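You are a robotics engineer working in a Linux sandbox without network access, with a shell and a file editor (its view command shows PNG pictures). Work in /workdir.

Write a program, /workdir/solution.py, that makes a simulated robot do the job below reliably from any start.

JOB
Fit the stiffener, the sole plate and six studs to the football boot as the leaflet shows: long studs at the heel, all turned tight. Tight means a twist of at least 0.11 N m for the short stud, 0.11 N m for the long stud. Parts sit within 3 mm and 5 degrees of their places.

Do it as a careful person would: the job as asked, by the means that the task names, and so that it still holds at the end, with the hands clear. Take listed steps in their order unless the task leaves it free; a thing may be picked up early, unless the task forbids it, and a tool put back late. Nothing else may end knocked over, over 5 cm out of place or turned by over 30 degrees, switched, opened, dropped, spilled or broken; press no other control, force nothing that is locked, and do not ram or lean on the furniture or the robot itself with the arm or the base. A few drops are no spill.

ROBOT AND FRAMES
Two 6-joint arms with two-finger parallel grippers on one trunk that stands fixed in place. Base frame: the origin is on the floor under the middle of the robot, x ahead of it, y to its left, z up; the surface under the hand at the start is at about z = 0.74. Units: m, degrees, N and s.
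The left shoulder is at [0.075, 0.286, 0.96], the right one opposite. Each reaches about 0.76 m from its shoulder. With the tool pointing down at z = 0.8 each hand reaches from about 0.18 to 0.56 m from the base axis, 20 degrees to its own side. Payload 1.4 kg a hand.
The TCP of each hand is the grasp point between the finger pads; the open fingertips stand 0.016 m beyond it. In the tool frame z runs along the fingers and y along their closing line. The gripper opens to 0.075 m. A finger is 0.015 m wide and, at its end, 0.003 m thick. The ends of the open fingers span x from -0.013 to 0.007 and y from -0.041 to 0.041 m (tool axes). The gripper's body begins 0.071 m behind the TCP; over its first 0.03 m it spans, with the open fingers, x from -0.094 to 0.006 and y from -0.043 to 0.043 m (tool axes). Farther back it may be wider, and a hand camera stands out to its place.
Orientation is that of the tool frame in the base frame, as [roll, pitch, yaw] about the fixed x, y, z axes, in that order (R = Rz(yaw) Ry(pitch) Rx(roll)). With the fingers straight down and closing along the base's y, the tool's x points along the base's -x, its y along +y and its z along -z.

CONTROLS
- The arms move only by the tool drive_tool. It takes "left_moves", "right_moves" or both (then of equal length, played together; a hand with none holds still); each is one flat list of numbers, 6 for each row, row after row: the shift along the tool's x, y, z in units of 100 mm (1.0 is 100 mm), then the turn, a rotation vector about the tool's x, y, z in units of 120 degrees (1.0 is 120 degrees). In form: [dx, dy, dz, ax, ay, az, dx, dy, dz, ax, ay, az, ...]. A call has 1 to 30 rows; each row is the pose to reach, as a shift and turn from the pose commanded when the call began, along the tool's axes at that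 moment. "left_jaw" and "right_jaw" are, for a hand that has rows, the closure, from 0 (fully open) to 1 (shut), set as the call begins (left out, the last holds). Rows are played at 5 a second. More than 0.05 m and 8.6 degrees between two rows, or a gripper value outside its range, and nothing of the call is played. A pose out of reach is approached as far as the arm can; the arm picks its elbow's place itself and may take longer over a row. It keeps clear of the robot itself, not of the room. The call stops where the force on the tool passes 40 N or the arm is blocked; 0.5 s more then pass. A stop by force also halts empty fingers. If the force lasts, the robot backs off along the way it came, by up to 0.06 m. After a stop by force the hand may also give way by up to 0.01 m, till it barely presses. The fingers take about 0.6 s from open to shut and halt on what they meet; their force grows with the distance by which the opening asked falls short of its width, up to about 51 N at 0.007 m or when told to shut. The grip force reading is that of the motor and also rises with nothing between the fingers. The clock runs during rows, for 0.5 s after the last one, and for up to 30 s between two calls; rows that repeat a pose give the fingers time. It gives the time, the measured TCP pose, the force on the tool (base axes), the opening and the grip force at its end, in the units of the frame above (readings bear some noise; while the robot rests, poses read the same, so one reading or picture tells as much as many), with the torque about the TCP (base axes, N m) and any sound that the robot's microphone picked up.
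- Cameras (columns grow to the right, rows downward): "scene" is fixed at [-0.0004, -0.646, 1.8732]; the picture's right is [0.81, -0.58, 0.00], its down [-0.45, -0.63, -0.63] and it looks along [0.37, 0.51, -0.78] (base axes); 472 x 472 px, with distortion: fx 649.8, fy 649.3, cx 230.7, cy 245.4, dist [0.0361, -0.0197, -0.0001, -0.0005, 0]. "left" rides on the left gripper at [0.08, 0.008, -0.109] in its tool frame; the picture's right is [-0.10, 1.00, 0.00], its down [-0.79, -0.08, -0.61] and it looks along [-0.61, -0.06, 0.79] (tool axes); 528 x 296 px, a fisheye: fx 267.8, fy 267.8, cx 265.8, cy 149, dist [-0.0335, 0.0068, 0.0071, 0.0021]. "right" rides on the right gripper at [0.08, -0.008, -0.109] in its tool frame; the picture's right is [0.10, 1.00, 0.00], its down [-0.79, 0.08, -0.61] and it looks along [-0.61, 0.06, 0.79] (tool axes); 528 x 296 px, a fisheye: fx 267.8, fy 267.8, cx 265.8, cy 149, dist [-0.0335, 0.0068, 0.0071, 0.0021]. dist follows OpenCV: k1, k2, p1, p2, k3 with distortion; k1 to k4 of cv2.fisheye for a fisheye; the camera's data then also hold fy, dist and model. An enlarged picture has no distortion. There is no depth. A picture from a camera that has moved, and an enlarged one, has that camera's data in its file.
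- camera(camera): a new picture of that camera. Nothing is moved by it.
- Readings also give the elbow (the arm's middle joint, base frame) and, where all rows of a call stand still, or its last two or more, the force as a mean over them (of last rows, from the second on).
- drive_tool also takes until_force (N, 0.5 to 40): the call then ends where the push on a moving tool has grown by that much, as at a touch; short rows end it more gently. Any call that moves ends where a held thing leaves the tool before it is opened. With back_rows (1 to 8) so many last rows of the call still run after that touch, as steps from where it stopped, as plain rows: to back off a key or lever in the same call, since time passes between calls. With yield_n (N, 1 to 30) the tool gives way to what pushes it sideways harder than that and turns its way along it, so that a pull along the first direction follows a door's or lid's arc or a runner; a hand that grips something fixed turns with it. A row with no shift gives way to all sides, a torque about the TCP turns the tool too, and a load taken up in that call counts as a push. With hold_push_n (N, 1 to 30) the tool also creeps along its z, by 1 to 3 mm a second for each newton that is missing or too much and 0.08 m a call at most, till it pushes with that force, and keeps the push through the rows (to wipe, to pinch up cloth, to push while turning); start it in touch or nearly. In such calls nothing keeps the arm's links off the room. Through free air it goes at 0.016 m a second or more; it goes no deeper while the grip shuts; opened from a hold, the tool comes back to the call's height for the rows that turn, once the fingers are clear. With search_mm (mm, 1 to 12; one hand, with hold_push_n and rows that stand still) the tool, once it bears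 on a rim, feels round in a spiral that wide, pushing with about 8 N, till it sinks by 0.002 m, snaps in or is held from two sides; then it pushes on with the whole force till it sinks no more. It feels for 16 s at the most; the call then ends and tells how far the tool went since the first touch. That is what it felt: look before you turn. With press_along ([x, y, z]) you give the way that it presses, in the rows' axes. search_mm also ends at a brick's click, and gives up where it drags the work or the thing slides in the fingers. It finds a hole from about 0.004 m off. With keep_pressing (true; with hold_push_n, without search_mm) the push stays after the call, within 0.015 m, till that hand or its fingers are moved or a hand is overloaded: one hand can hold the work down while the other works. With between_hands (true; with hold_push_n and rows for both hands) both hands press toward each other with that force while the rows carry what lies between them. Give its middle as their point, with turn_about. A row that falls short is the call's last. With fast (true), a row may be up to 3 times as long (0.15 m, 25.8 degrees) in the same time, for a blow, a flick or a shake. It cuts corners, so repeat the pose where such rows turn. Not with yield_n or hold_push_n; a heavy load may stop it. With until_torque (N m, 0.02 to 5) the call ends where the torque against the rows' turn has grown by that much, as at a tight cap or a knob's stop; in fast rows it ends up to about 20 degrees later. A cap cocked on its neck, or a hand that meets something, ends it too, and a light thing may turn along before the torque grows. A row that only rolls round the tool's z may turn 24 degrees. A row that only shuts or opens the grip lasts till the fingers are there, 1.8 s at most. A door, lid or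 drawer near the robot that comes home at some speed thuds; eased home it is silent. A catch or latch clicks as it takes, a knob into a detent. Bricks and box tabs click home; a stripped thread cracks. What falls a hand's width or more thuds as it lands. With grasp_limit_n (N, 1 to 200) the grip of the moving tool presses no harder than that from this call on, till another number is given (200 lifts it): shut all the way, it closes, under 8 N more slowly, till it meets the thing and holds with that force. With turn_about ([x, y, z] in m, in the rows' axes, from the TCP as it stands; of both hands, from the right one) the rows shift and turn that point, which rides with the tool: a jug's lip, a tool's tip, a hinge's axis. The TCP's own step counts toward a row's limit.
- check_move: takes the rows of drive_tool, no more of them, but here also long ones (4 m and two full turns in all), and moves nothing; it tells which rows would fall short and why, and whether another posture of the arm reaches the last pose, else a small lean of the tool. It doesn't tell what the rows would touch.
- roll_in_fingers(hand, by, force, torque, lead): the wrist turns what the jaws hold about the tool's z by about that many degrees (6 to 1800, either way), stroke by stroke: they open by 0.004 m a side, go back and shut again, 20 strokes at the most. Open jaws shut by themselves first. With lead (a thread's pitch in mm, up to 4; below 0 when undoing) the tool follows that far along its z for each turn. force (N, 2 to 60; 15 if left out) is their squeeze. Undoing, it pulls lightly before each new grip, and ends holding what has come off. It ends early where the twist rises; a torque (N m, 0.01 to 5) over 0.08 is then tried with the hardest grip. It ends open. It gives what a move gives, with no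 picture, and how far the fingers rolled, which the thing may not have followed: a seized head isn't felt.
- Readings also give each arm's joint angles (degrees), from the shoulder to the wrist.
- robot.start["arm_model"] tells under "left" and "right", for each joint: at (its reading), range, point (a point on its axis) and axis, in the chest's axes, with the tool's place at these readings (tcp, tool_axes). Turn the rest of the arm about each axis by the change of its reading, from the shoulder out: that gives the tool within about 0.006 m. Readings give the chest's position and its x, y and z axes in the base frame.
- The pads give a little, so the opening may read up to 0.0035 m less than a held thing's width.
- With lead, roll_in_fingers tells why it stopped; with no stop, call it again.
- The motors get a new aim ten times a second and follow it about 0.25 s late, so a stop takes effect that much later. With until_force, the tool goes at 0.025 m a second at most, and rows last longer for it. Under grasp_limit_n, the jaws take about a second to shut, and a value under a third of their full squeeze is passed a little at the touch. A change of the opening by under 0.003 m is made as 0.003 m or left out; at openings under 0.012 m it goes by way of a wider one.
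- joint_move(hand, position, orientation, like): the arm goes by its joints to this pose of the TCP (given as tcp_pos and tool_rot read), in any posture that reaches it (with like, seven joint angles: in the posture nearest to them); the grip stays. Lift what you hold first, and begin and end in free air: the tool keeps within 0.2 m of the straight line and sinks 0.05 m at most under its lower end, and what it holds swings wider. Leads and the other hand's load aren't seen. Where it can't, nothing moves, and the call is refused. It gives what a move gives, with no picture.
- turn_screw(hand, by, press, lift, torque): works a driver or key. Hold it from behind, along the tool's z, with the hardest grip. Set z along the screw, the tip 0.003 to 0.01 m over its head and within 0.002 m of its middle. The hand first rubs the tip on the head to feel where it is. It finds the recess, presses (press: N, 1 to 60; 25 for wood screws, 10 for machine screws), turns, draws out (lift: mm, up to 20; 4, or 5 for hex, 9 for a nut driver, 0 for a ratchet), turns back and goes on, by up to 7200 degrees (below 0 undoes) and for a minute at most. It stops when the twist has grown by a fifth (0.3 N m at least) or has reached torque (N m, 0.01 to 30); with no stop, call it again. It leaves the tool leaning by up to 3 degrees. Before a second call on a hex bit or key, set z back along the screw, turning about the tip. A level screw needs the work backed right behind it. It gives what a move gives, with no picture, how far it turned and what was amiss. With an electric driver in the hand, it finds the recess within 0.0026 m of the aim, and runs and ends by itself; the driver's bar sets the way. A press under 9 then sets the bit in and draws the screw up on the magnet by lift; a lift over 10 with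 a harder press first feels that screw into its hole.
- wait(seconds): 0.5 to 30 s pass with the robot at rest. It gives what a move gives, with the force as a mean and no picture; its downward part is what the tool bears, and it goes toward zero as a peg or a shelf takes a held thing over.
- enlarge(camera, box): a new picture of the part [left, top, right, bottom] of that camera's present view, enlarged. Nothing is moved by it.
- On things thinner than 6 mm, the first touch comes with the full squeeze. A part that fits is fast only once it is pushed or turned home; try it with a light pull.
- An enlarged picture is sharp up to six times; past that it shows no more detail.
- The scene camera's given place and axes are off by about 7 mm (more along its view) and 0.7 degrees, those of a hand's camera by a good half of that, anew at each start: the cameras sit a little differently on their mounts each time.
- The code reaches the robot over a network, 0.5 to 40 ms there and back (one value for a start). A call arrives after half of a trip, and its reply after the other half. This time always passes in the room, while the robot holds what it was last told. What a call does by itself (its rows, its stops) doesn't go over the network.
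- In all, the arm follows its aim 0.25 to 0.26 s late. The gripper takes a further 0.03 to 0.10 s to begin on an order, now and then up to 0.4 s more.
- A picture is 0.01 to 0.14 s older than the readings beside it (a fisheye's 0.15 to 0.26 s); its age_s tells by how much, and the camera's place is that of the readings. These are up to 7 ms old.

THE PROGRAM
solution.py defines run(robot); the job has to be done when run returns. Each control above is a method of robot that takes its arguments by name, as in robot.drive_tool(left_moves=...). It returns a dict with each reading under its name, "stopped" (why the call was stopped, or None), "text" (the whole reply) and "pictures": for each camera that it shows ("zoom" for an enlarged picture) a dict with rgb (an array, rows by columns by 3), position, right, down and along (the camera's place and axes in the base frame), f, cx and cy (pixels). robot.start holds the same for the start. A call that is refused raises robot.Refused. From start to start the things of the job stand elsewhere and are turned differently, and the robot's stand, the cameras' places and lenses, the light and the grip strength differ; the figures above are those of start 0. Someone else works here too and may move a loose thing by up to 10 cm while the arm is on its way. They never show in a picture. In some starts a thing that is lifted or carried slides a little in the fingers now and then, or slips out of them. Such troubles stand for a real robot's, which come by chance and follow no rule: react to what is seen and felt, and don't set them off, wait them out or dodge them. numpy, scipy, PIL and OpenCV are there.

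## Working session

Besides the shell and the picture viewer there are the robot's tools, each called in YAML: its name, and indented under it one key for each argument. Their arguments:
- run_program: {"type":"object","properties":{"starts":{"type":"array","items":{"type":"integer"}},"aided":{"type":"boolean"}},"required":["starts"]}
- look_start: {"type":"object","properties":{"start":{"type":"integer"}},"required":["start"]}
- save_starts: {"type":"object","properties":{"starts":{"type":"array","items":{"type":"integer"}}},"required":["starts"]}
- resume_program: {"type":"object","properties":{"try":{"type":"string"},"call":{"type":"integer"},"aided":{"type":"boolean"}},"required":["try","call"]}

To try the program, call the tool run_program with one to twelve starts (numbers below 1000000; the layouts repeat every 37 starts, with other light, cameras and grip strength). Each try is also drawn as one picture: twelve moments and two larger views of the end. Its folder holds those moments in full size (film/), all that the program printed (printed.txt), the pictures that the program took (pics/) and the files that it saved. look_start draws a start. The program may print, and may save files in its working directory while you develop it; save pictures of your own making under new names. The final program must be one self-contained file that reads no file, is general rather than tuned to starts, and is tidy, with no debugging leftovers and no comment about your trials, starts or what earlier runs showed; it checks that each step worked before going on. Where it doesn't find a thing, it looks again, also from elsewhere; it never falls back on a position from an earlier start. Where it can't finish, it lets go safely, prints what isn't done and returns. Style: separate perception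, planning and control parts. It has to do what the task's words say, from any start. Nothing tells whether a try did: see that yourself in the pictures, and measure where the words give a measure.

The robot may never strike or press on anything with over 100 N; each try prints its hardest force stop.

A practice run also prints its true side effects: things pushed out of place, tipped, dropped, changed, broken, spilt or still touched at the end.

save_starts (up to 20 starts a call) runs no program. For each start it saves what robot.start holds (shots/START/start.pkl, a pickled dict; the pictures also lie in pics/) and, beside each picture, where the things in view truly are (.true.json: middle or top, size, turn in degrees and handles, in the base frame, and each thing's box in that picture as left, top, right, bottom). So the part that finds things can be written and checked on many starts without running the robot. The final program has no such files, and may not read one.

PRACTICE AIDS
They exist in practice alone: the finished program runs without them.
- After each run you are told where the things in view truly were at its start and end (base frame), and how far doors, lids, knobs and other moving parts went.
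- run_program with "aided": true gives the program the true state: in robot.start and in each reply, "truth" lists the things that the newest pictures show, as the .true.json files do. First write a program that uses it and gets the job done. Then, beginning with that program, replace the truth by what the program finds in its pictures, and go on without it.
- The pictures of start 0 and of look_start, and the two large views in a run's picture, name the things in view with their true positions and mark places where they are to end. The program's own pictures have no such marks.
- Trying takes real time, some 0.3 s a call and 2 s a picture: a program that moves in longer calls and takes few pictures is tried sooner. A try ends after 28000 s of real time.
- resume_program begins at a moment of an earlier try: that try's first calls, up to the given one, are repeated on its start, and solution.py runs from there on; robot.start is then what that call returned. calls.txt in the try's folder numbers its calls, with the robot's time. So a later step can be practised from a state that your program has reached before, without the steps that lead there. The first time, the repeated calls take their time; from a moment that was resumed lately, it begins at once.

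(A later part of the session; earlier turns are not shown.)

resume_program:
  try: "runs/026_start1"
  call: 397
  aided: true

```text
start 1: the program ran to its end; ended at 595 s after 27 calls; force stops 0; side effects: none; picture: runs/028_start1/film.png
truly, at the start (base frame, m): stiffener middle [0.495, 0.224, 0.746], turned -111.0 degrees; sole plate middle [0.362, 0.278, 0.746], turned -75.0 degrees; short stud middle [0.51, -0.268, 0.763], turned -97.0 degrees; short stud middle [0.499, -0.367, 0.763], turned -97.0 degrees; short stud middle [0.56, -0.274, 0.763], turned -97.0 degrees; short stud middle [0.554, -0.323, 0.763], turned -97.0 degrees; long stud middle [0.505, -0.317, 0.765], turned -97.0 degrees; long stud middle [0.548, -0.373, 0.765], turned -97.0 degrees
truly, at the end (base frame, m): stiffener middle [0.53, 0.032, 0.869], turned -90.0 degrees; sole plate middle [0.53, 0.001, 0.871], turned -90.0 degrees; short stud middle [0.51, -0.268, 0.763], turned -97.0 degrees; short stud middle [0.557, -0.088, 0.875], turned 58.0 degrees; short stud middle [0.56, -0.274, 0.763], turned -97.0 degrees; short stud middle [0.554, -0.323, 0.763], turned -97.0 degrees; long stud middle [0.504, -0.317, 0.765], turned -97.0 degrees; long stud middle [0.548, -0.373, 0.765], turned -97.0 degrees; leaflet middle [0.81, -0.075, 0.873], turned -101.0 degrees; stud block middle [0.529, -0.32, 0.749], turned -97.0 degrees
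F200 c [0.7  0.49 3.02] hd 30.2 lag [ 0.24 -1.12  0.78 -0.72 -0.86  0.71] gap 0.0132 56.0 M [-0.18, 0.27, 0.1] [(120.0, 0)] []
  577  408 F200 c [0.76 0.44 2.94] hd 26.3 lag [ 0.23 -1.    1.1  -0.62 -0.84  0.79] gap 0.0132 56.1 M [0.06, -0.11, 0.11] [(116.0, 0)] []
  578  409 F200 c [0.85 0.38 3.03] hd 22.2 lag [ 0.22 -0.98  0.98 -0.6  -0.76  0.76] gap 0.0132 55.7 M [0.01, 0.02, 0.08] [(112.0, 0)] []
  579  410 F200 c [1.01 0.28 3.01] hd 18.2 lag [ 0.31 -0.23  0.05  1.08 -0.95  0.64] gap 0.0132 56.0 M [0.09, 0.04, 0.11] [(108.0, 0)] []
  580  411 F200 c [1.09 0.14 2.88] hd 14.3 lag [ 0.43  0.75 -1.17  1.66 -1.31  0.64] gap 0.0132 56.0 M [0.06, 0.08, 0.09] [(104.0, 0)] []
  581  412 F200 c [1.13 0.24 2.78] hd 10.0 lag [ 0.36  1.05 -0.91  1.38 -1.05  0.47] gap 0.0132 56.1 M [0.16, -0.15, 0.11] [(100.0, 0)] []
  582  413 F200 c [ 1.32 -0.03  2.76] hd 6.1 lag [ 0.38  1.18 -1.21  1.73 -1.05  0.56] gap 0.0132 55.9 M [0.01, 0.1, 0.14] [(96.0, 0)] []
  584  414 F200 c [ 1.33 -0.12  2.77] hd 2.5 lag [ 0.42  1.26 -1.35  1.88 -1.26  1.02] gap 0.0132 56.0 M [0.05, 0.06, 0.15] [(92.0, 0)] []
  585  415 F200 c [1.07 0.04 2.82] hd -1.5 lag [ 0.38  1.3  -1.4   1.87 -1.21  0.96] gap 0.0132 56.6 M [0.04, 0.0, 0.2] [(88.0, 0)] []
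  586  416 F200 c [ 1.12 -0.13  2.69] hd -5.3 lag [ 0.43  1.18 -1.11  1.57 -1.37  1.19] gap 0.0132 56.0 M [0.15, -0.03, 0.29] [(85.0, 0)] []
  587  417 F200 c [ 1.01 -0.1   2.53] hd -9.0 lag [ 0.49  1.05 -0.79  1.23 -1.63  1.43] gap 0.0132 56.3 M [0.16, -0.11, 0.3] [(81.0, 0)] []
  588  418 F200 c [ 1.09 -0.14  2.49] hd -12.4 lag [ 0.54  1.37 -1.44  1.97 -1.91  2.1 ] gap 0.0132 56.2 M [0.11, -0.02, 0.36] [(78.0, 0)] []
  589  419 F200 c [ 1.26 -0.35  2.65] hd -16.1 lag [ 0.57  1.48 -1.61  2.2  -2.    2.49] gap 0.0132 56.2 M [0.03, 0.14, 0.45] [(74.0, 0)] []
  590  420 F200 c [ 1.2  -0.47  2.63] hd -20.6 lag [ 0.55  1.21 -1.02  1.56 -1.8   2.04] gap 0.0132 56.4 M [0.24, -0.24, 0.52] [(70.0, 0)] []
  592  421 F200 c [ 1.   -0.55  2.31] hd -24.4 lag [ 0.56  0.95 -0.51  1.12 -1.84  2.32] gap 0.0132 55.8 M [0.1, 0.05, 0.45] [(66.0, 0)] []
  593  422 F200 c [ 1.05 -0.67  2.25] hd -27.8 lag [ 0.58  1.42 -1.47  2.08 -1.98  3.05] gap 0.0132 55.6 M [0.15, 0.12, 0.56] [(63.0, 0)] []
  594  423 F200 c [ 1.09 -0.66  2.41] hd -32.1 lag [ 0.53  1.27 -1.14  1.79 -1.73  2.81] gap 0.0132 56.4 M [0.08, 0.12, 0.51] [(59.0, 0)] []
  595  424 open c [ 0.75 -2.45  2.85] hd -34.0 lag [ 0.54  1.25 -1.04  1.11 -1.03  0.81] gap 0.0302 0.0 M [0.09, -0.01, 0.07] [(58.0, 0)] []
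```

```bash
cd /workdir; cat $(ls -d runs/* | tail -1)/printed.txt | cut -c11-250 | sed 's/  */ /g'
```

```text
 back c [-0.2 0.93 5.91] hd 69.8 lag [-0.3 1.62 -1.23 1.36 0.76 -0.91] gap 0.0304 0.2 M [-0.05, -0.08, -0.09] [(0.0, 0)] []
 F12 c [ 1.95 -0.77 5.55] hd -29.8 lag [ 0.47 1.04 -0.35 0.92 -1.09 0.95] gap 0.0145 8.8 M [0.05, 0.05, 0.11] [(-103.0, 0)] []
 back c [-0.44 -0.1 4.23] hd 69.7 lag [-0.28 1.89 -1.81 1.8 0.79 -1. ] gap 0.0294 0.1 M [-0.04, -0.08, -0.05] [(-103.0, 0)] []
 F12 c [ 0.91 -0.34 4.03] hd -29.8 lag [ 0.42 1.28 -1.1 1.39 -1.21 0.85] gap 0.0151 9.1 M [0.0, 0.02, 0.11] [(160.0, 0)] []
 back c [0.73 0.6 4.04] hd 70.9 lag [-0.3 1.43 -0.75 1. 0.67 -0.75] gap 0.0302 0.0 M [-0.06, -0.06, -0.05] [(160.0, 0)] []
 settled c [-0.26 -0.16 3. ] hd 71.1 lag [-0.24 0.01 0.06 -0.13 0.3 -0.31] gap 0.0302 0.1 M [0.0, -0.03, -0.02] [(160.0, 0)] []
 F200 c [0.12 0.49 3.07] hd 50.8 lag [ 0.24 -1.24 1.08 -1.22 -1.09 1.29] gap 0.0132 56.0 M [-0.03, -0.3, 0.1] [(140.0, 0)] []
 F200 c [0.7 0.49 3.02] hd 30.2 lag [ 0.24 -1.12 0.78 -0.72 -0.86 0.71] gap 0.0132 56.0 M [-0.18, 0.27, 0.1] [(120.0, 0)] []
 F200 c [0.76 0.44 2.94] hd 26.3 lag [ 0.23 -1. 1.1 -0.62 -0.84 0.79] gap 0.0132 56.1 M [0.06, -0.11, 0.11] [(116.0, 0)] []
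 F200 c [0.85 0.38 3.03] hd 22.2 lag [ 0.22 -0.98 0.98 -0.6 -0.76 0.76] gap 0.0132 55.7 M [0.01, 0.02, 0.08] [(112.0, 0)] []
 F200 c [1.01 0.28 3.01] hd 18.2 lag [ 0.31 -0.23 0.05 1.08 -0.95 0.64] gap 0.0132 56.0 M [0.09, 0.04, 0.11] [(108.0, 0)] []
 F200 c [1.09 0.14 2.88] hd 14.3 lag [ 0.43 0.75 -1.17 1.66 -1.31 0.64] gap 0.0132 56.0 M [0.06, 0.08, 0.09] [(104.0, 0)] []
 F200 c [1.13 0.24 2.78] hd 10.0 lag [ 0.36 1.05 -0.91 1.38 -1.05 0.47] gap 0.0132 56.1 M [0.16, -0.15, 0.11] [(100.0, 0)] []
 F200 c [ 1.32 -0.03 2.76] hd 6.1 lag [ 0.38 1.18 -1.21 1.73 -1.05 0.56] gap 0.0132 55.9 M [0.01, 0.1, 0.14] [(96.0, 0)] []
 F200 c [ 1.33 -0.12 2.77] hd 2.5 lag [ 0.42 1.26 -1.35 1.88 -1.26 1.02] gap 0.0132 56.0 M [0.05, 0.06, 0.15] [(92.0, 0)] []
 F200 c [1.07 0.04 2.82] hd -1.5 lag [ 0.38 1.3 -1.4 1.87 -1.21 0.96] gap 0.0132 56.6 M [0.04, 0.0, 0.2] [(88.0, 0)] []
 F200 c [ 1.12 -0.13 2.69] hd -5.3 lag [ 0.43 1.18 -1.11 1.57 -1.37 1.19] gap 0.0132 56.0 M [0.15, -0.03, 0.29] [(85.0, 0)] []
 F200 c [ 1.01 -0.1 2.53] hd -9.0 lag [ 0.49 1.05 -0.79 1.23 -1.63 1.43] gap 0.0132 56.3 M [0.16, -0.11, 0.3] [(81.0, 0)] []
 F200 c [ 1.09 -0.14 2.49] hd -12.4 lag [ 0.54 1.37 -1.44 1.97 -1.91 2.1 ] gap 0.0132 56.2 M [0.11, -0.02, 0.36] [(78.0, 0)] []
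 F200 c [ 1.26 -0.35 2.65] hd -16.1 lag [ 0.57 1.48 -1.61 2.2 -2. 2.49] gap 0.0132 56.2 M [0.03, 0.14, 0.45] [(74.0, 0)] []
 F200 c [ 1.2 -0.47 2.63] hd -20.6 lag [ 0.55 1.21 -1.02 1.56 -1.8 2.04] gap 0.0132 56.4 M [0.24, -0.24, 0.52] [(70.0, 0)] []
 F200 c [ 1. -0.55 2.31] hd -24.4 lag [ 0.56 0.95 -0.51 1.12 -1.84 2.32] gap 0.0132 55.8 M [0.1, 0.05, 0.45] [(66.0, 0)] []
 F200 c [ 1.05 -0.67 2.25] hd -27.8 lag [ 0.58 1.42 -1.47 2.08 -1.98 3.05] gap 0.0132 55.6 M [0.15, 0.12, 0.56] [(63.0, 0)] []
 F200 c [ 1.09 -0.66 2.41] hd -32.1 lag [ 0.53 1.27 -1.14 1.79 -1.73 2.81] gap 0.0132 56.4 M [0.08, 0.12, 0.51] [(59.0, 0)] []
 open c [ 0.75 -2.45 2.85] hd -34.0 lag [ 0.54 1.25 -1.04 1.11 -1.03 0.81] gap 0.0302 0.0 M [0.09, -0.01, 0.07] [(58.0, 0)] []
```

```bash
cd /workdir && ls && wc -l src/*.py dbg.py exp9.py && cat build.sh && cat src/a_geometry.py src/b_shapes.py
```

```text
an1.pkl
an1.py
an10.py
an11.py
an12.py
an13.py
an14.py
an15.py
an16.py
an2.py
an3.pkl
an3.py
an4.py
an5.py
an6.py
an7.py
an8.py
an9.py
base0.py
base1.py
boot_mean.npy
build.sh
common.py
dbg.py
devlib.py
exp1.py
exp2.py
exp3.py
exp4.py
exp5.py
exp6.py
exp7.py
exp8.py
exp9.py
exp_b.py
exp_f.py
geo1.py
geofit.py
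kin0.py
layouts.pkl
lib.py
models.py
mont.py
ov.py
pics
plate_mean.npy
plot.py
pm.py
rect.py
runs
shots
solution.py
src
start0
t1.py
t2.py
t3.py
v
vis.py
  147 src/a_geometry.py
   79 src/b_shapes.py
  416 src/c_perception.py
  302 src/d_planning.py
  270 src/e_control.py
  279 src/f_job.py
   71 dbg.py
   20 exp9.py
 1584 total
#!/bin/bash
# usage: [CK=runs/.../ck_x.pkl] build.sh [extra files]  -> solution.py
cat src/[a-z]_*.py "$@" > solution.py
if [ -n "$CK" ]; then echo "STATE = '$(base64 -w0 $CK)'" >> solution.py; fi
python -c "import ast;ast.parse(open('solution.py').read())"
"""Fits the stiffener, the sole plate and six studs to a football boot.

Parts: geometry, the shapes of the things, perception, planning, control, the job.
Lengths are in metres and angles in degrees unless a name says otherwise.
"""
from collections import namedtuple
from itertools import product

import cv2
import numpy as np
from scipy.ndimage import gaussian_filter1d
from scipy.optimize import least_squares
from scipy.spatial import ConvexHull
from scipy.spatial.transform import Rotation

# ====================================================================== geometry

MM = 1e-3
UP = np.array([0.0, 0.0, 1.0])


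def rot_x(angle):
    c, s = np.cos(np.radians(angle)), np.sin(np.radians(angle))
    return np.array([[1, 0, 0], [0, c, -s], [0, s, c]])


def rot_y(angle):
    c, s = np.cos(np.radians(angle)), np.sin(np.radians(angle))
    return np.array([[c, 0, s], [0, 1, 0], [-s, 0, c]])


def rot_z(angle):
    c, s = np.cos(np.radians(angle)), np.sin(np.radians(angle))
    return np.array([[c, -s, 0], [s, c, 0], [0, 0, 1]])


def pose(rotation=np.eye(3), position=(0, 0, 0)):
    result = np.eye(4)
    result[:3, :3], result[:3, 3] = rotation, position
    return result


def shift(x=0.0, y=0.0, z=0.0):
    return pose(position=(x, y, z))


def level(position, yaw):
    return pose(rot_z(yaw), position)


def inverse(frame):
    return pose(frame[:3, :3].T, -frame[:3, :3].T @ frame[:3, 3])


def carry(frame, points):
    return np.asarray(points) @ frame[:3, :3].T + frame[:3, 3]


def from_twist(twist):
    """A pose from a shift and a rotation vector in radians."""
    return pose(cv2.Rodrigues(np.array(twist[3:], float))[0], twist[:3])


def to_twist(frame):
    return np.r_[frame[:3, 3], Rotation.from_matrix(frame[:3, :3]).as_rotvec()]


def yaw_of(frame):
    return np.degrees(np.arctan2(frame[1, 0], frame[0, 0]))


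def tilt_of(frame):
    return np.degrees(np.arccos(np.clip(frame[2, 2], -1, 1)))


def wrap(angle, period=360.0):
    return (angle + period / 2) % period - period / 2


def norm(vector):
    return float(np.linalg.norm(vector))


def ring(radius, z, count=24, centre=(0, 0), start=0.0):
    a = np.radians(start + np.arange(count) * 360 / count)
    return np.c_[centre[0] + radius * np.cos(a), centre[1] + radius * np.sin(a), np.full(count, z)]


def rounded_box(half_x, half_y, radius, z):
    a = np.radians([0, 30, 60, 90])
    corner = np.c_[half_x - radius + radius * np.cos(a), half_y - radius + radius * np.sin(a)]
    return at_height(np.vstack([corner, corner[::-1] * [-1, 1], -corner, corner[::-1] * [1, -1]]), z)


def at_height(points, z):
    return np.c_[np.asarray(points)[:, :2], np.full(len(points), z)]


def along_contour(corners, step):
    """Evenly spaced points and tangents on a closed polygon."""
    sides = np.roll(corners, -1, 0) - corners
    lengths = np.linalg.norm(sides, axis=1)
    ends = np.cumsum(lengths)
    count = max(6, int(ends[-1] / step))
    way = (np.arange(count) + 0.5) * ends[-1] / count
    k = np.searchsorted(ends, way)
    tangents = sides[k] / lengths[k, None]
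    return corners[k] + tangents * (way - ends[k] + lengths[k])[:, None], tangents


def faces_eye(points, tangents, eye):
    """Where the outer side of a counter-clockwise level contour is turned to the eye."""
    return tangents[:, 1] * (eye[0] - points[:, 0]) - tangents[:, 0] * (eye[1] - points[:, 1]) > 0


class Solid:
    """A convex body."""

    def __init__(self, corners, planes=None):
        self.corners = np.asarray(corners, float)
        self.planes = np.unique(ConvexHull(corners).equations.round(7), axis=0) if planes is None else planes

    def moved(self, frame):
        normals = self.planes[:, :3] @ frame[:3, :3].T
        return Solid(carry(frame, self.corners), np.c_[normals, self.planes[:, 3] - normals @ frame[:3, 3]])

    def meets_rays(self, eye, points, margin, reach=1.0):
        """Which lines of sight to the points, drawn out by the factor reach, pass through the body."""
        height = self.planes[:, :3] @ eye + self.planes[:, 3] - margin
        slope = (points - eye) @ self.planes[:, :3].T
        crossing = -height / np.where(np.abs(slope) < 1e-12, 1e-12, slope)
        enter = np.where(slope < 0, crossing, 0).max(1, initial=0)
        return enter < np.where(slope >= 0, crossing, reach).min(1, initial=reach)

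    def outline(self, eye, step, others=()):
        """Points and tangents of the silhouette, but for those in line with the other bodies."""
        ahead = self.corners.mean(0) - eye
        right = np.cross(ahead, [0.1, 0.2, 1.0])
        rays = self.corners - eye
        flat = np.c_[rays @ right, rays @ np.cross(right, ahead) / norm(ahead)] / (rays @ ahead)[:, None]
        order = cv2.convexHull((flat * 1e3).astype(np.float32), clockwise=False, returnPoints=False)[:, 0]
        points, tangents = along_contour(self.corners[order], step)
        free = np.ones(len(points), bool)
        for other in others:
            free &= ~other.meets_rays(eye, points, 0.3 * MM, reach=2.0)
        return points[free], tangents[free]

# ====================================================================== shapes
# Boot and plate: x from heel to toe, z = 0 on the boot's sole and under the plate.
# Stud: z = 0 under its flange, x through a corner of its hexagon.

TABLE_Z = 0.74
SOLE_Z = TABLE_Z + 0.125
HOLES = np.array([[88, 27], [88, -20], [34, 28], [34, -28], [-100, -19], [-100, 19]]) * MM
HOLE_IS_HEEL = HOLES[:, 0] < 0
INSERT_TOP = 4.4 * MM
POCKET = np.array([-32, 0, -2]) * MM
PLATE_TOP = 5.1 * MM
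BLOCK_TOP = 18 * MM
BLOCK_SEATS = np.array([[x, y] for x in (-50, 0, 50) for y in (-25, 25)]) * MM
THREAD_LENGTH = 5 * MM
STUD_FLATS = 14 * MM

_TOE = [(53, -48.5), (78, -44.5), (99, -38.6), (116, -29.3), (129.5, -17.2), (137.6, -5.5), (140.2, 7.7),
        (137.6, 21), (129.5, 31.2), (116, 41), (99, 47.6), (78, 50), (53, 50)]
_HEEL = [(-80, 35.8), (-98, 34.3), (-116, 30.8), (-129, 23.3), (-137.5, 12), (-140, 0), (-137.5, -12),
         (-129, -23.3), (-116, -30.8), (-98, -34.3), (-80, -35.8)]
_WAIST = [(31.5, 45.6), (19, 37.1), (6, 30.8), (-6, 26.7), (-19, 24.4), (-32, 23.6), (-45, 24.3), (-57, 26.5),
          (-69, 30.5)]
SOLE_OUTLINE = (np.array(_TOE + [(27, 44.6), (0, 36.6), (-27, 33.6), (-53, 35.2)] + _HEEL
                         + [(-53, -37.8), (-27, -40), (0, -43), (27, -47)]) * [0.9954, 0.977] - [0.2, 0]) * MM
PLATE_OUTLINE = np.array(_TOE + _WAIST + _HEEL + [(x, -y) for x, y in _WAIST[:0:-1]] + [(33, -47.2)]) * MM
BOOT_BOXES = np.array([[(0, 0, -60), (142, 52, 62)], [(0, 0, -117), (160, 75, 8)], [(-85, -60, -95), (20, 45, 25)],
                       [(70, 290, 0), (190, 110, 150)]]) * MM


def stack(*layers):
    return Solid(np.vstack(layers) * MM)


INSERT = stack(ring(4.35, 0, 16), ring(4.35, 3.55, 16), ring(3.55, 4.36, 16))
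PLATED_INSERT = stack(ring(4.35, 2.8, 16), ring(4.35, 3.55, 16), ring(3.55, 4.36, 16))
FLANGE = stack(rounded_box(45, 13, 4, 0.3), rounded_box(45, 13, 4, 1.4))
RIB = stack(rounded_box(36.9, 5.7, 3, 1.7), rounded_box(36.9, 5.7, 3, 10.7), rounded_box(35.4, 4.2, 1.5, 12.1))
LUGS = [stack(rounded_box(20, 2.5, 1, 4), rounded_box(20, 2.5, 1, 12)).moved(shift(-32 * MM, y * MM))
        for y in (-21.5, 21.5)]
BLOCK = stack(rounded_box(75, 50, 1, 0), rounded_box(75, 50, 1, 18))
STUD_FLANGE = stack(ring(9.49, 0.2), ring(9.49, 1.0))
STUD_THREAD = stack(ring(2.5, 0, 12), ring(2.5, -5, 12))
STUD_HEXAGON = {heel: stack(ring(8.05, 1.2, 6), ring(8.05, top, 6)) for heel, top in ((False, 8.85), (True, 12.9))}
STUD_TIP = {heel: stack(ring(6.7, foot), ring(4.9, foot + 5.5), ring(4.1, foot + 6.2))
            for heel, foot in ((False, 8.85), (True, 12.9))}

FINGER_CORNER = np.array([6, 0, 16]) * MM
FINGER = [stack([(6, 0, 16), (-5.5, 0, 16), (6, 3, 16), (-5.5, 3, 16)],
                [(6, 0, -11), (-30, 0, -11), (6, 7.8, -11), (-30, 7.8, -11)]),
          stack([(6, 0, -11), (-30, 0, -11), (6, 7.8, -11), (-30, 7.8, -11)],
                [(6, 0, -75), (-94, 0, -75), (6, 24, -75), (-94, 24, -75)])]
PALM = stack([(x, y, z) for x in (-100, 8) for y in (-65, 65) for z in (-110, -68)])


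def hand_balls(gap):
    """Balls (x, y, z, radius) in the tool frame that cover the hand and its camera."""
    half = gap / MM / 2
    fingers = [(x, side * (half + y), z, radius) for side in (-1, 1) for x, y, z, radius in (
        (2, 1.5, 12, 4), (-4, 4, -5, 9), (-22, 4, -8, 8), (-6, 9, -35, 12), (-42, 9, -35, 12), (-10, 14, -65, 16),
        (-76, 14, -65, 16))]
    palm = [(x, y, -88, 21) for x in (-80, -46, -12) for y in (-45, 0, 45)]
    rest = [(80, 0, -109, 16), (55, 0, -110, 10), (30, 0, -110, 10), (-44, 0, -130, 42), (-44, 0, -170, 42)]
    return np.array(fingers + palm + rest) * MM


def stud_seat(hole):
    return shift(*HOLES[hole], PLATE_TOP)


def stud_solids(heel):
    return [STUD_FLANGE, STUD_HEXAGON[heel], STUD_TIP[heel]]


def gripper_solids(gap):
    """The fingers and the palm in the tool frame."""
    mirrors = [pose(np.diag([1.0, side, 1.0]), (0, side * gap / 2, 0)) for side in (-1, 1)]
    return [part.moved(mirror) for part in FINGER for mirror in mirrors] + [PALM]
```

```bash
cd /workdir && cat src/c_perception.py
```

```text
# ====================================================================== perception
# A model is a function of the eye's place (in the thing's frame) that lists the thing's edges.
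# The shade of an edge is higher on its inner side, to the left of its tangents.

Edge = namedtuple("Edge", "points tangents shade weight")
Sighting = namedtuple("Sighting", "pose information support count")


def _log(rgb, channel):
    return 60 * np.log(rgb[..., channel] + 20)


def shade_green(rgb):
    return _log(rgb, 1)


def shade_white(rgb):
    return _log(rgb, 0)


def shade_dark(rgb):
    return -0.75 * (_log(rgb, 0) + _log(rgb, 1))


def shade_red(rgb):
    return _log(rgb, 0) - _log(rgb, 1)


def shade_orange(rgb):
    return 1.5 * (_log(rgb, 0) - _log(rgb, 1))


def shade_brass(rgb):
    return 2 * (_log(rgb, 1) - _log(rgb, 2))


def shade_blue(rgb):
    return 1.5 * (_log(rgb, 2) - _log(rgb, 1)) + 0.5 * (rgb[..., 2] - rgb[..., 1])


def shade_steel(rgb):
    return _log(rgb, 2)


def shade_wood(rgb):
    return _log(rgb, 0) - _log(rgb, 2)


def _above(value, threshold, width):
    return np.clip((value - threshold) / width + 0.5, 0, 1)


def is_red(rgb):
    return _above(shade_red(rgb), 30, 12) * _above(shade_wood(rgb), 25, 12)


def is_blue(rgb):
    return _above(_log(rgb, 2) - _log(rgb, 1), 21, 8) * _above(-shade_wood(rgb), 35, 16) * _above(rgb[..., 2], 70, 30)


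def is_white(rgb):
    return _above(shade_red(rgb), -11, 8) * _above(-shade_wood(rgb), -12, 6) * _above(rgb[..., 1], 135, 50)


def is_wood(rgb):
    return _above(shade_wood(rgb), 7, 8) * _above(-shade_red(rgb), -34, 10) * _above(rgb[..., 0], 100, 40)


def joined(parts, shade, weight):
    return Edge(np.vstack([p[0] for p in parts]), np.vstack([p[1] for p in parts]), shade, weight)


def only(contour, keep):
    return contour[0][keep], contour[1][keep]


def boot_model(eye, pocket=True):
    rim = along_contour(at_height(SOLE_OUTLINE, 0), 6 * MM)
    inserts = [INSERT.moved(shift(*hole)).outline(eye, 2 * MM) for hole in HOLES]
    edges = [Edge(*only(rim, ~faces_eye(*rim, eye)), shade_red, 0.3), joined(inserts, shade_brass, 0.6)]
    if pocket:
        floor = along_contour(rounded_box(45.2, 12.95, 0.1, 0) * MM + POCKET, 3 * MM)
        lip = along_contour(rounded_box(46.1, 14.15, 0.1, 2) * MM + POCKET, 3 * MM)

        def inside(points, z, half):
            spot = points + (eye - points) * ((z - points[:, 2]) / (eye[2] - points[:, 2]))[:, None]
            return (np.abs(spot - POCKET)[:, :2] < np.array(half) * MM).all(1)

        edges.append(joined([only(floor, inside(floor[0], 0, (46.1, 14.15))),
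                             only(lip, inside(lip[0], POCKET[2], (45.2, 12.95)))], shade_green, 1.0))
    return edges


def stiffener_model(eye):
    return [joined([FLANGE.outline(eye, 2 * MM, [RIB]), RIB.outline(eye, 2 * MM, [FLANGE])], shade_blue, 1.0)]


def stiffened_boot_model(eye):
    return unhidden(boot_model(eye, pocket=False), eye, [RIB.moved(shift(*POCKET))])


def plate_model(eye):
    rim = along_contour(at_height(PLATE_OUTLINE, 4.6 * MM), 5 * MM)
    rim = only(rim, ~faces_eye(*rim, eye))
    slot = along_contour(rounded_box(37.6, 6.95, 2, 4.6) * MM + [POCKET[0], 0, 0], 4 * MM)
    slot = only(slot, faces_eye(*slot, eye))
    washers = [along_contour(ring(11 * MM, PLATE_TOP, 72, hole), 3 * MM) for hole in HOLES]
    edges = [Edge(*rim, shade_white, 0.3), Edge(*slot, shade_dark, 0.1), joined(washers, shade_dark, 1.0)]
    return unhidden(edges, eye, LUGS)


def block_model(eye):
    return [Edge(*BLOCK.outline(eye, 4 * MM), shade_wood, 1.0)]


def stud_model(heel, hexagon=True, thread=False):
    flange, prism, tip = stud_solids(heel)
    shade = shade_dark if heel else shade_orange

    def model(eye):
        foot = tip.outline(eye, 1.2 * MM)
        near = (foot[0][:, 2] < tip.corners[:, 2].min() + 0.1 * MM)
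        edges = [Edge(*flange.outline(eye, 1.2 * MM, [prism, tip] + [STUD_THREAD] * thread), shade, 1.0),
                 Edge(*only(foot, near), shade_steel, 0.4)]
        if hexagon:
            edges.append(Edge(*prism.outline(eye, 1.0 * MM, [flange, tip]), shade, 1.0))
        return edges

    return model


def finger_model(gap):
    lines = [((4.5, 0.1, 15.86), (-4, 0.1, 15.86), 8), ((-7, 0.1, 14.18), (-19.5, 0.1, 0.18), 8),
             ((5.5, 6.66, -5), (5.5, 3.46, 13), 10), ((5.9, 2.1, 15.5), (5.9, 1.4, 15.5), 4)]
    parts = []
    for side in (-1, 1):
        for start, end, count in lines:
            points = np.linspace(start, end, count) * MM + [0, gap / 2, 0]
            tangent = np.subtract(end, start) / norm(np.subtract(end, start))
            parts.append((points * [1, side, 1], np.tile(tangent * [side, 1, side], (count, 1))))
    return lambda eye: [joined(parts, shade_dark, 1.0)]


def placed(model, frame):
    """The model as a part, at that frame, of a larger thing."""
    back = inverse(frame)
    return lambda eye: [Edge(carry(frame, e.points), e.tangents @ frame[:3, :3].T, e.shade, e.weight)
                        for e in model(carry(back, eye))]


def together(*models):
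    return lambda eye: [edge for model in models for edge in model(eye)]


def unhidden(edges, eye, solids):
    result = []
    for edge in edges:
        seen = np.ones(len(edge.points), bool)
        for solid in solids:
            seen &= ~solid.meets_rays(eye, edge.points, 0.5 * MM, reach=0.995)
        if seen.any():
            result.append(Edge(edge.points[seen], edge.tangents[seen], edge.shade, edge.weight))
    return result


def studs_at(frames):
    """The bodies of studs, given as pairs of a frame and whether the stud is a long one."""
    return [solid.moved(frame) for frame, heel in frames for solid in stud_solids(heel)]


def stocked_block_model(stock):
    """The block with its studs; stock tells for each filled seat whether the stud is a long one."""
    studs = [(shift(*BLOCK_SEATS[seat], BLOCK_TOP), heel) for seat, heel in stock.items()]
    bodies = [studs_at([stud]) for stud in studs]
    models = [placed(stud_model(heel, hexagon=False), frame) for frame, heel in studs] + [block_model]
    return lambda eye: [edge for k, model in enumerate(models)
                        for edge in unhidden(model(eye), eye, sum(bodies[:k] + bodies[k + 1:], []))]


# A thing is found by its colour within its outline, at that height over its frame, but for the marks.
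Thing = namedtuple("Thing", "name model colour outline marks level height period")
_POCKET_MARK = rounded_box(45, 13, 1, 0) * MM + POCKET
BOOT = Thing("boot", boot_model, is_red, at_height(SOLE_OUTLINE, 0), [_POCKET_MARK], SOLE_Z, 0.0, 360)
STIFFENER = Thing("stiffener", stiffener_model, is_blue, rounded_box(45, 14, 4, 5) * MM, [], TABLE_Z, 5 * MM, 180)
PLATE = Thing("sole plate", plate_model, is_white, at_height(PLATE_OUTLINE, PLATE_TOP),
              [ring(9 * MM, 0, 12, hole) for hole in HOLES] + [rounded_box(36, 6, 1, 0) * MM + POCKET],
              TABLE_Z, PLATE_TOP, 360)
STUD_BLOCK = Thing("stud block", block_model, is_wood, rounded_box(75, 50, 1, 18) * MM, [], TABLE_Z, BLOCK_TOP, 180)


class View:
    """A picture with its lens."""

    def __init__(self, picture):
        self.rgb = picture["rgb"].astype(np.float32)
        self.focal = np.array([picture["f"], picture.get("fy", picture["f"])])
        self.centre = np.array([picture["cx"], picture["cy"]]) - 0.5
        self.fisheye = picture["dist"] if picture.get("model") == "fisheye" else None
        self.size = np.array(self.rgb.shape[1::-1])

    def pixels(self, points):
        """Where points of the camera's frame lie in the picture."""
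        if self.fisheye is None:
            return points[..., :2] / np.maximum(points[..., 2:], 1e-3) * self.focal + self.centre
        off = np.linalg.norm(points[..., :2], axis=-1, keepdims=True) + 1e-12
        angle = np.arctan2(off, points[..., 2:])
        bent = angle * np.polyval(np.r_[self.fisheye[::-1], 1], np.minimum(angle, 1.3) ** 2)
        return points[..., :2] / off * bent * self.focal + self.centre

    def pixels_per_mm(self, points):
        depth = points[:, 2] if self.fisheye is None else np.linalg.norm(points, axis=1)
        return self.focal[0] * MM / np.maximum(depth, 0.05)

    def shows(self, pixels):
        return ((pixels > 2) & (pixels < self.size - 3)).all(-1)

    def project(self, frame, edge):
        """An edge's points in view, their pixels, outward normals and scale."""
        points = carry(frame, edge.points)
        pixels = self.pixels(points)
        ahead = self.pixels(carry(frame, edge.points + edge.tangents * 1e-4)) - pixels
        normals = ahead[:, ::-1] * [-1, 1] / (np.linalg.norm(ahead, axis=1, keepdims=True) + 1e-12)
        seen = self.shows(pixels) & (points[:, 2] > 0.02)
        return edge.points[seen], pixels[seen], normals[seen], self.pixels_per_mm(points[seen])


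def sample(image, pixels):
    pixels = pixels.astype(np.float32)
    return cv2.remap(image, pixels[..., 0], pixels[..., 1], cv2.INTER_LINEAR, borderMode=cv2.BORDER_REPLICATE)


def nearest_steps(view, shade, pixels, normals, reach):
    """Seeks along each normal, up to reach pixels, the place where the shade falls."""
    way = np.arange(-int(reach.max() + 5), int(reach.max() + 5) + 0.1, 0.5)
    line = pixels[:, None] + normals[:, None] * way[:, None]
    beside = normals[:, None, ::-1] * [1, -1]
    profile = shade(sum(sample(view.rgb, line + k * beside) for k in (-1, 0, 1)) / 3)
    fall = -2 * gaussian_filter1d(profile, 2, order=1, axis=1, mode="nearest")
    peak = np.zeros(fall.shape, bool)
    peak[:, 1:-1] = (fall[:, 1:-1] >= fall[:, :-2]) & (fall[:, 1:-1] > fall[:, 2:])
    merit = np.where(peak & (np.abs(way) <= reach[:, None]), fall * np.exp(-0.5 * (way / reach[:, None]) ** 2), 0)
    best, rows = np.clip(merit.argmax(1), 1, len(way) - 2), np.arange(len(pixels))
    before, at, after = fall[rows, best - 1], fall[rows, best], fall[rows, best + 1]
    offset = way[best] + 0.25 * (before - after) / np.minimum(before - 2 * at + after, -1e-6)
    return pixels + normals * offset[:, None], (merit[rows, best] > 0) & (at > 2.0)


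def visible_edges(model, frame, blockers):
    back = inverse(frame)
    return unhidden(model(back[:3, 3]), back[:3, 3], [solid.moved(back) for solid in blockers])


def slide(views, frame, model, blockers, reach_mm, turn=0.0):
    """Shifts the thing in its own plane, and turns it, to where its edges meet the picture's."""
    edges = visible_edges(model, frame, blockers)
    if not edges:
        return frame
    step = max(0.6, reach_mm / 9)
    ticks = np.arange(-round(reach_mm / step), round(reach_mm / step) + 1) * step * MM
    grid = np.array([(x, y, 0) for x in ticks for y in ticks])
    arm = max(np.linalg.norm(edge.points[:, :2], axis=1).max() for edge in edges)
    count = int(np.ceil(np.radians(turn) * arm / (1.5 * step * MM)))
    yaws = np.linspace(-turn, turn, 2 * count + 1) if count else [0.0]
    score = np.zeros((len(yaws), len(grid)))
    for view in views:
        blur = max(1.0, 0.6 * step * view.pixels_per_mm(frame[None, :3, 3])[0])
        slopes = {}
        for edge in edges:
            if edge.shade not in slopes:
                smooth = cv2.GaussianBlur(edge.shade(view.rgb), (0, 0), blur)
                slopes[edge.shade] = np.dstack(np.gradient(smooth * blur)[::-1])
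            for k, yaw in enumerate(yaws):
                points, _, normals, _ = view.project(frame @ pose(rot_z(yaw)), edge)
                if len(points):
                    pixels = view.pixels(carry(frame, grid[:, None] + points @ rot_z(yaw).T))
                    fall = -(sample(slopes[edge.shade], pixels) * normals).sum(-1)
                    score[k] += np.sqrt(edge.weight) * (np.clip(fall, -2, 8) * view.shows(pixels)).sum(1)
    k, j = np.unravel_index(score.argmax(), score.shape)
    return frame @ level(grid[j], yaws[k])


def slide_across(views, frame, model, blockers, reach_mm):
    """Shifts the thing across the line of sight to where its edges meet the picture's."""
    ahead = frame[:3, 3] / norm(frame[:3, 3])
    right = np.cross([0, 1, 0], ahead) / norm(np.cross([0, 1, 0], ahead))
    facing = pose(np.array([right, np.cross(ahead, right), ahead]).T, frame[:3, 3])
    within = inverse(facing) @ frame
    return slide(views, facing, placed(model, within), blockers, reach_mm) @ within


def align(views, frame, model, blockers, spread, reaches=(3, 2, 1.3, 0.8, 0.6)):
    """Fits the thing's pose in the camera's frame; spread says how far (mm, degrees) it may be from frame."""
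    prior = np.diag(1 / np.r_[np.array(spread[:3]) * MM, np.radians(spread[3:])] ** 2)
    guess = inverse(frame)
    for reach in reaches:
        matches, sought = [], 0
        for edge in visible_edges(model, frame, blockers):
            for view in views:
                points, pixels, normals, scale = view.project(frame, edge)
                sought += len(points)
                if len(points):
                    found, good = nearest_steps(view, edge.shade, pixels, normals, np.clip(reach * scale, 1.5, 60))
                    weights = edge.weight * np.minimum(1, scale[good] / 3) ** 2
                    matches.append((view, points[good], found[good], normals[good] / scale[good, None], weights))
        if sum(len(match[1]) for match in matches) < 6:
            return Sighting(frame, prior, 0.0, 0)

        def misfit(trial):
            return np.concatenate([((view.pixels(carry(trial, points)) - found) * normals).sum(1)
                                   for view, points, found, normals, _ in matches])

        weights = np.concatenate([match[4] for match in matches]) / max(0.25, 0.4 * reach) ** 2
        for _ in range(3):
            errors = misfit(frame)
            slope = np.array([misfit(frame @ from_twist(d)) - errors for d in np.eye(6) * 1e-6]).T / 1e-6
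            robust = weights / (1 + (errors / max(0.2, 0.4 * reach)) ** 2) ** 2
            information = slope.T @ (slope * robust[:, None])
            pull = slope.T @ (robust * errors) + prior @ to_twist(guess @ frame)
            frame = frame @ from_twist(-np.linalg.solve(information + prior, pull))
    close = int((np.abs(misfit(frame)) < 0.4).sum())
    return Sighting(frame, information + prior, close / sought, close)


def hexagon_turn(views, frame, heel, blockers):
    """The turn about its axis at which a stud's hexagon fits the pictures best."""
    flange, prism, tip = stud_solids(heel)
    shade = shade_dark if heel else shade_orange
    angles = np.arange(0, 60, 2.5)
    score = np.zeros(len(angles))
    for view in views:
        blur = max(1.0, 0.2 * view.pixels_per_mm(frame[None, :3, 3])[0])
        slopes = np.dstack(np.gradient(cv2.GaussianBlur(shade(view.rgb), (0, 0), blur) * blur)[::-1])
        for k, angle in enumerate(angles):
            turned = frame @ pose(rot_z(angle))
            model = lambda eye: [Edge(*prism.outline(eye, 0.4 * MM, [flange, tip]), shade, 1.0)]
            for edge in visible_edges(model, turned, blockers):
                _, pixels, normals, _ = view.project(turned, edge)
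                if len(pixels):
                    score[k] += np.clip(-(sample(slopes, pixels[None])[0] * normals).sum(1), 0, 10).sum()
    return angles[score.argmax()]


def stock_in(view, frame):
    """Which seats of the block hold a stud, and whether it is a long, dark one."""
    eye, stock = inverse(frame)[:3, 3], {}
    for seat, place in enumerate(at_height(BLOCK_SEATS, BLOCK_TOP)):
        toward = np.degrees(np.arctan2(*(eye - place)[1::-1]))
        stud, wood = (np.median(sample(view.rgb, view.pixels(carry(frame, place + np.array(
            [rot_z(toward + turn) @ [radius, 0, z] for turn in range(-40, 41, 10)]) * MM))[None])[0], 0)
            for radius, z in ((7.5, 3.5), (15, 0)))
        if shade_wood(stud) - shade_wood(wood) > 28:
            stock[seat] = False
        elif shade_white(stud) - shade_white(wood) < -45:
            stock[seat] = True
    return stock


def stencil(thing, yaw, cell):
    """Weights that are positive on the thing and negative round it and on its marks."""
    half = int((np.linalg.norm(thing.outline[:, :2], axis=1).max() + 16 * MM) / cell)

    def filled(polygons):
        image = np.zeros((2 * half + 1, 2 * half + 1), np.uint8)
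        for polygon in polygons:
            corners = ((polygon @ rot_z(yaw).T)[:, 1::-1] / cell + half) * 16
            cv2.fillPoly(image, [corners.round().astype(np.int32)], 1, shift=4)
        return image

    body, marks = filled([thing.outline]), filled(thing.marks)
    round_it = cv2.dilate(body, np.ones((3, 3), np.uint8), iterations=int(14 * MM / cell)) - body
    share = 0.4 * bool(thing.marks)
    inside = body & ~marks
    return (inside / inside.sum() - (1 - share) * round_it / round_it.sum()
            - share * marks / max(1, marks.sum())).astype(np.float32)


def likely_poses(view, camera, blockers, thing, centre, half, count=3, cell=3 * MM):
    """The best matches of the thing's colour and outline in a square of the plane in which it lies."""
    ticks = np.arange(-half, half, cell)
    grid = np.stack(np.meshgrid(centre[0] + ticks, centre[1] + ticks, [thing.level + thing.height], indexing="ij"), -1)
    points = carry(inverse(camera), grid[:, :, 0])
    pixels = view.pixels(points)
    seen = view.shows(pixels) & (points[..., 2] > 0.03)
    for solid in blockers:
        seen[seen] &= ~solid.meets_rays(np.zeros(3), points[seen], 2 * MM)
    mask = np.where(seen, thing.colour(sample(view.rgb, pixels)), 0.25).astype(np.float32)
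    yaws = np.arange(0, thing.period, 5.0)
    scores = np.array([cv2.filter2D(mask - 0.25, -1, stencil(thing, yaw, cell), borderType=cv2.BORDER_CONSTANT)
                       for yaw in yaws])
    found = []
    for _ in range(count):
        k, i, j = np.unravel_index(scores.argmax(), scores.shape)
        if scores[k, i, j] < 0.3:
            break
        found.append((float(scores[k, i, j]), level([*grid[i, j, 0, :2], thing.level], yaws[k])))
        near = int(40 * MM / cell)
        scores[np.abs(wrap(yaws - yaws[k], thing.period)) <= 90, max(0, i - near):i + near, max(0, j - near):j + near] = 0
    return found


def relative(part, base, eye, depth_error):
    """The part's sighting in the frame of the base's, both seen from the eye, with the doubts of both."""
    back = inverse(part.pose) @ base.pose
    turn, lever = back[:3, :3], np.cross(np.eye(3), back[:3, 3])
    transfer = np.block([[turn, lever @ turn], [np.zeros((3, 3)), turn]])
    ray = np.r_[carry(inverse(part.pose), eye) * depth_error, 0, 0, 0]
    spread = (np.linalg.inv(part.information) + transfer @ np.linalg.inv(base.information) @ transfer.T
              + np.outer(ray, ray) + np.diag(np.r_[[0.1 * MM] * 3, np.radians([0.1] * 3)] ** 2))
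    return part._replace(pose=inverse(back), information=np.linalg.inv(spread))


def fused(sightings):
    """One pose from sightings of the same thing in the same frame."""
    first = sightings[0].pose
    pull = sum(s.information @ to_twist(inverse(first) @ s.pose) for s in sightings)
    return first @ from_twist(np.linalg.solve(sum(s.information for s in sightings) + np.eye(6), pull))
```

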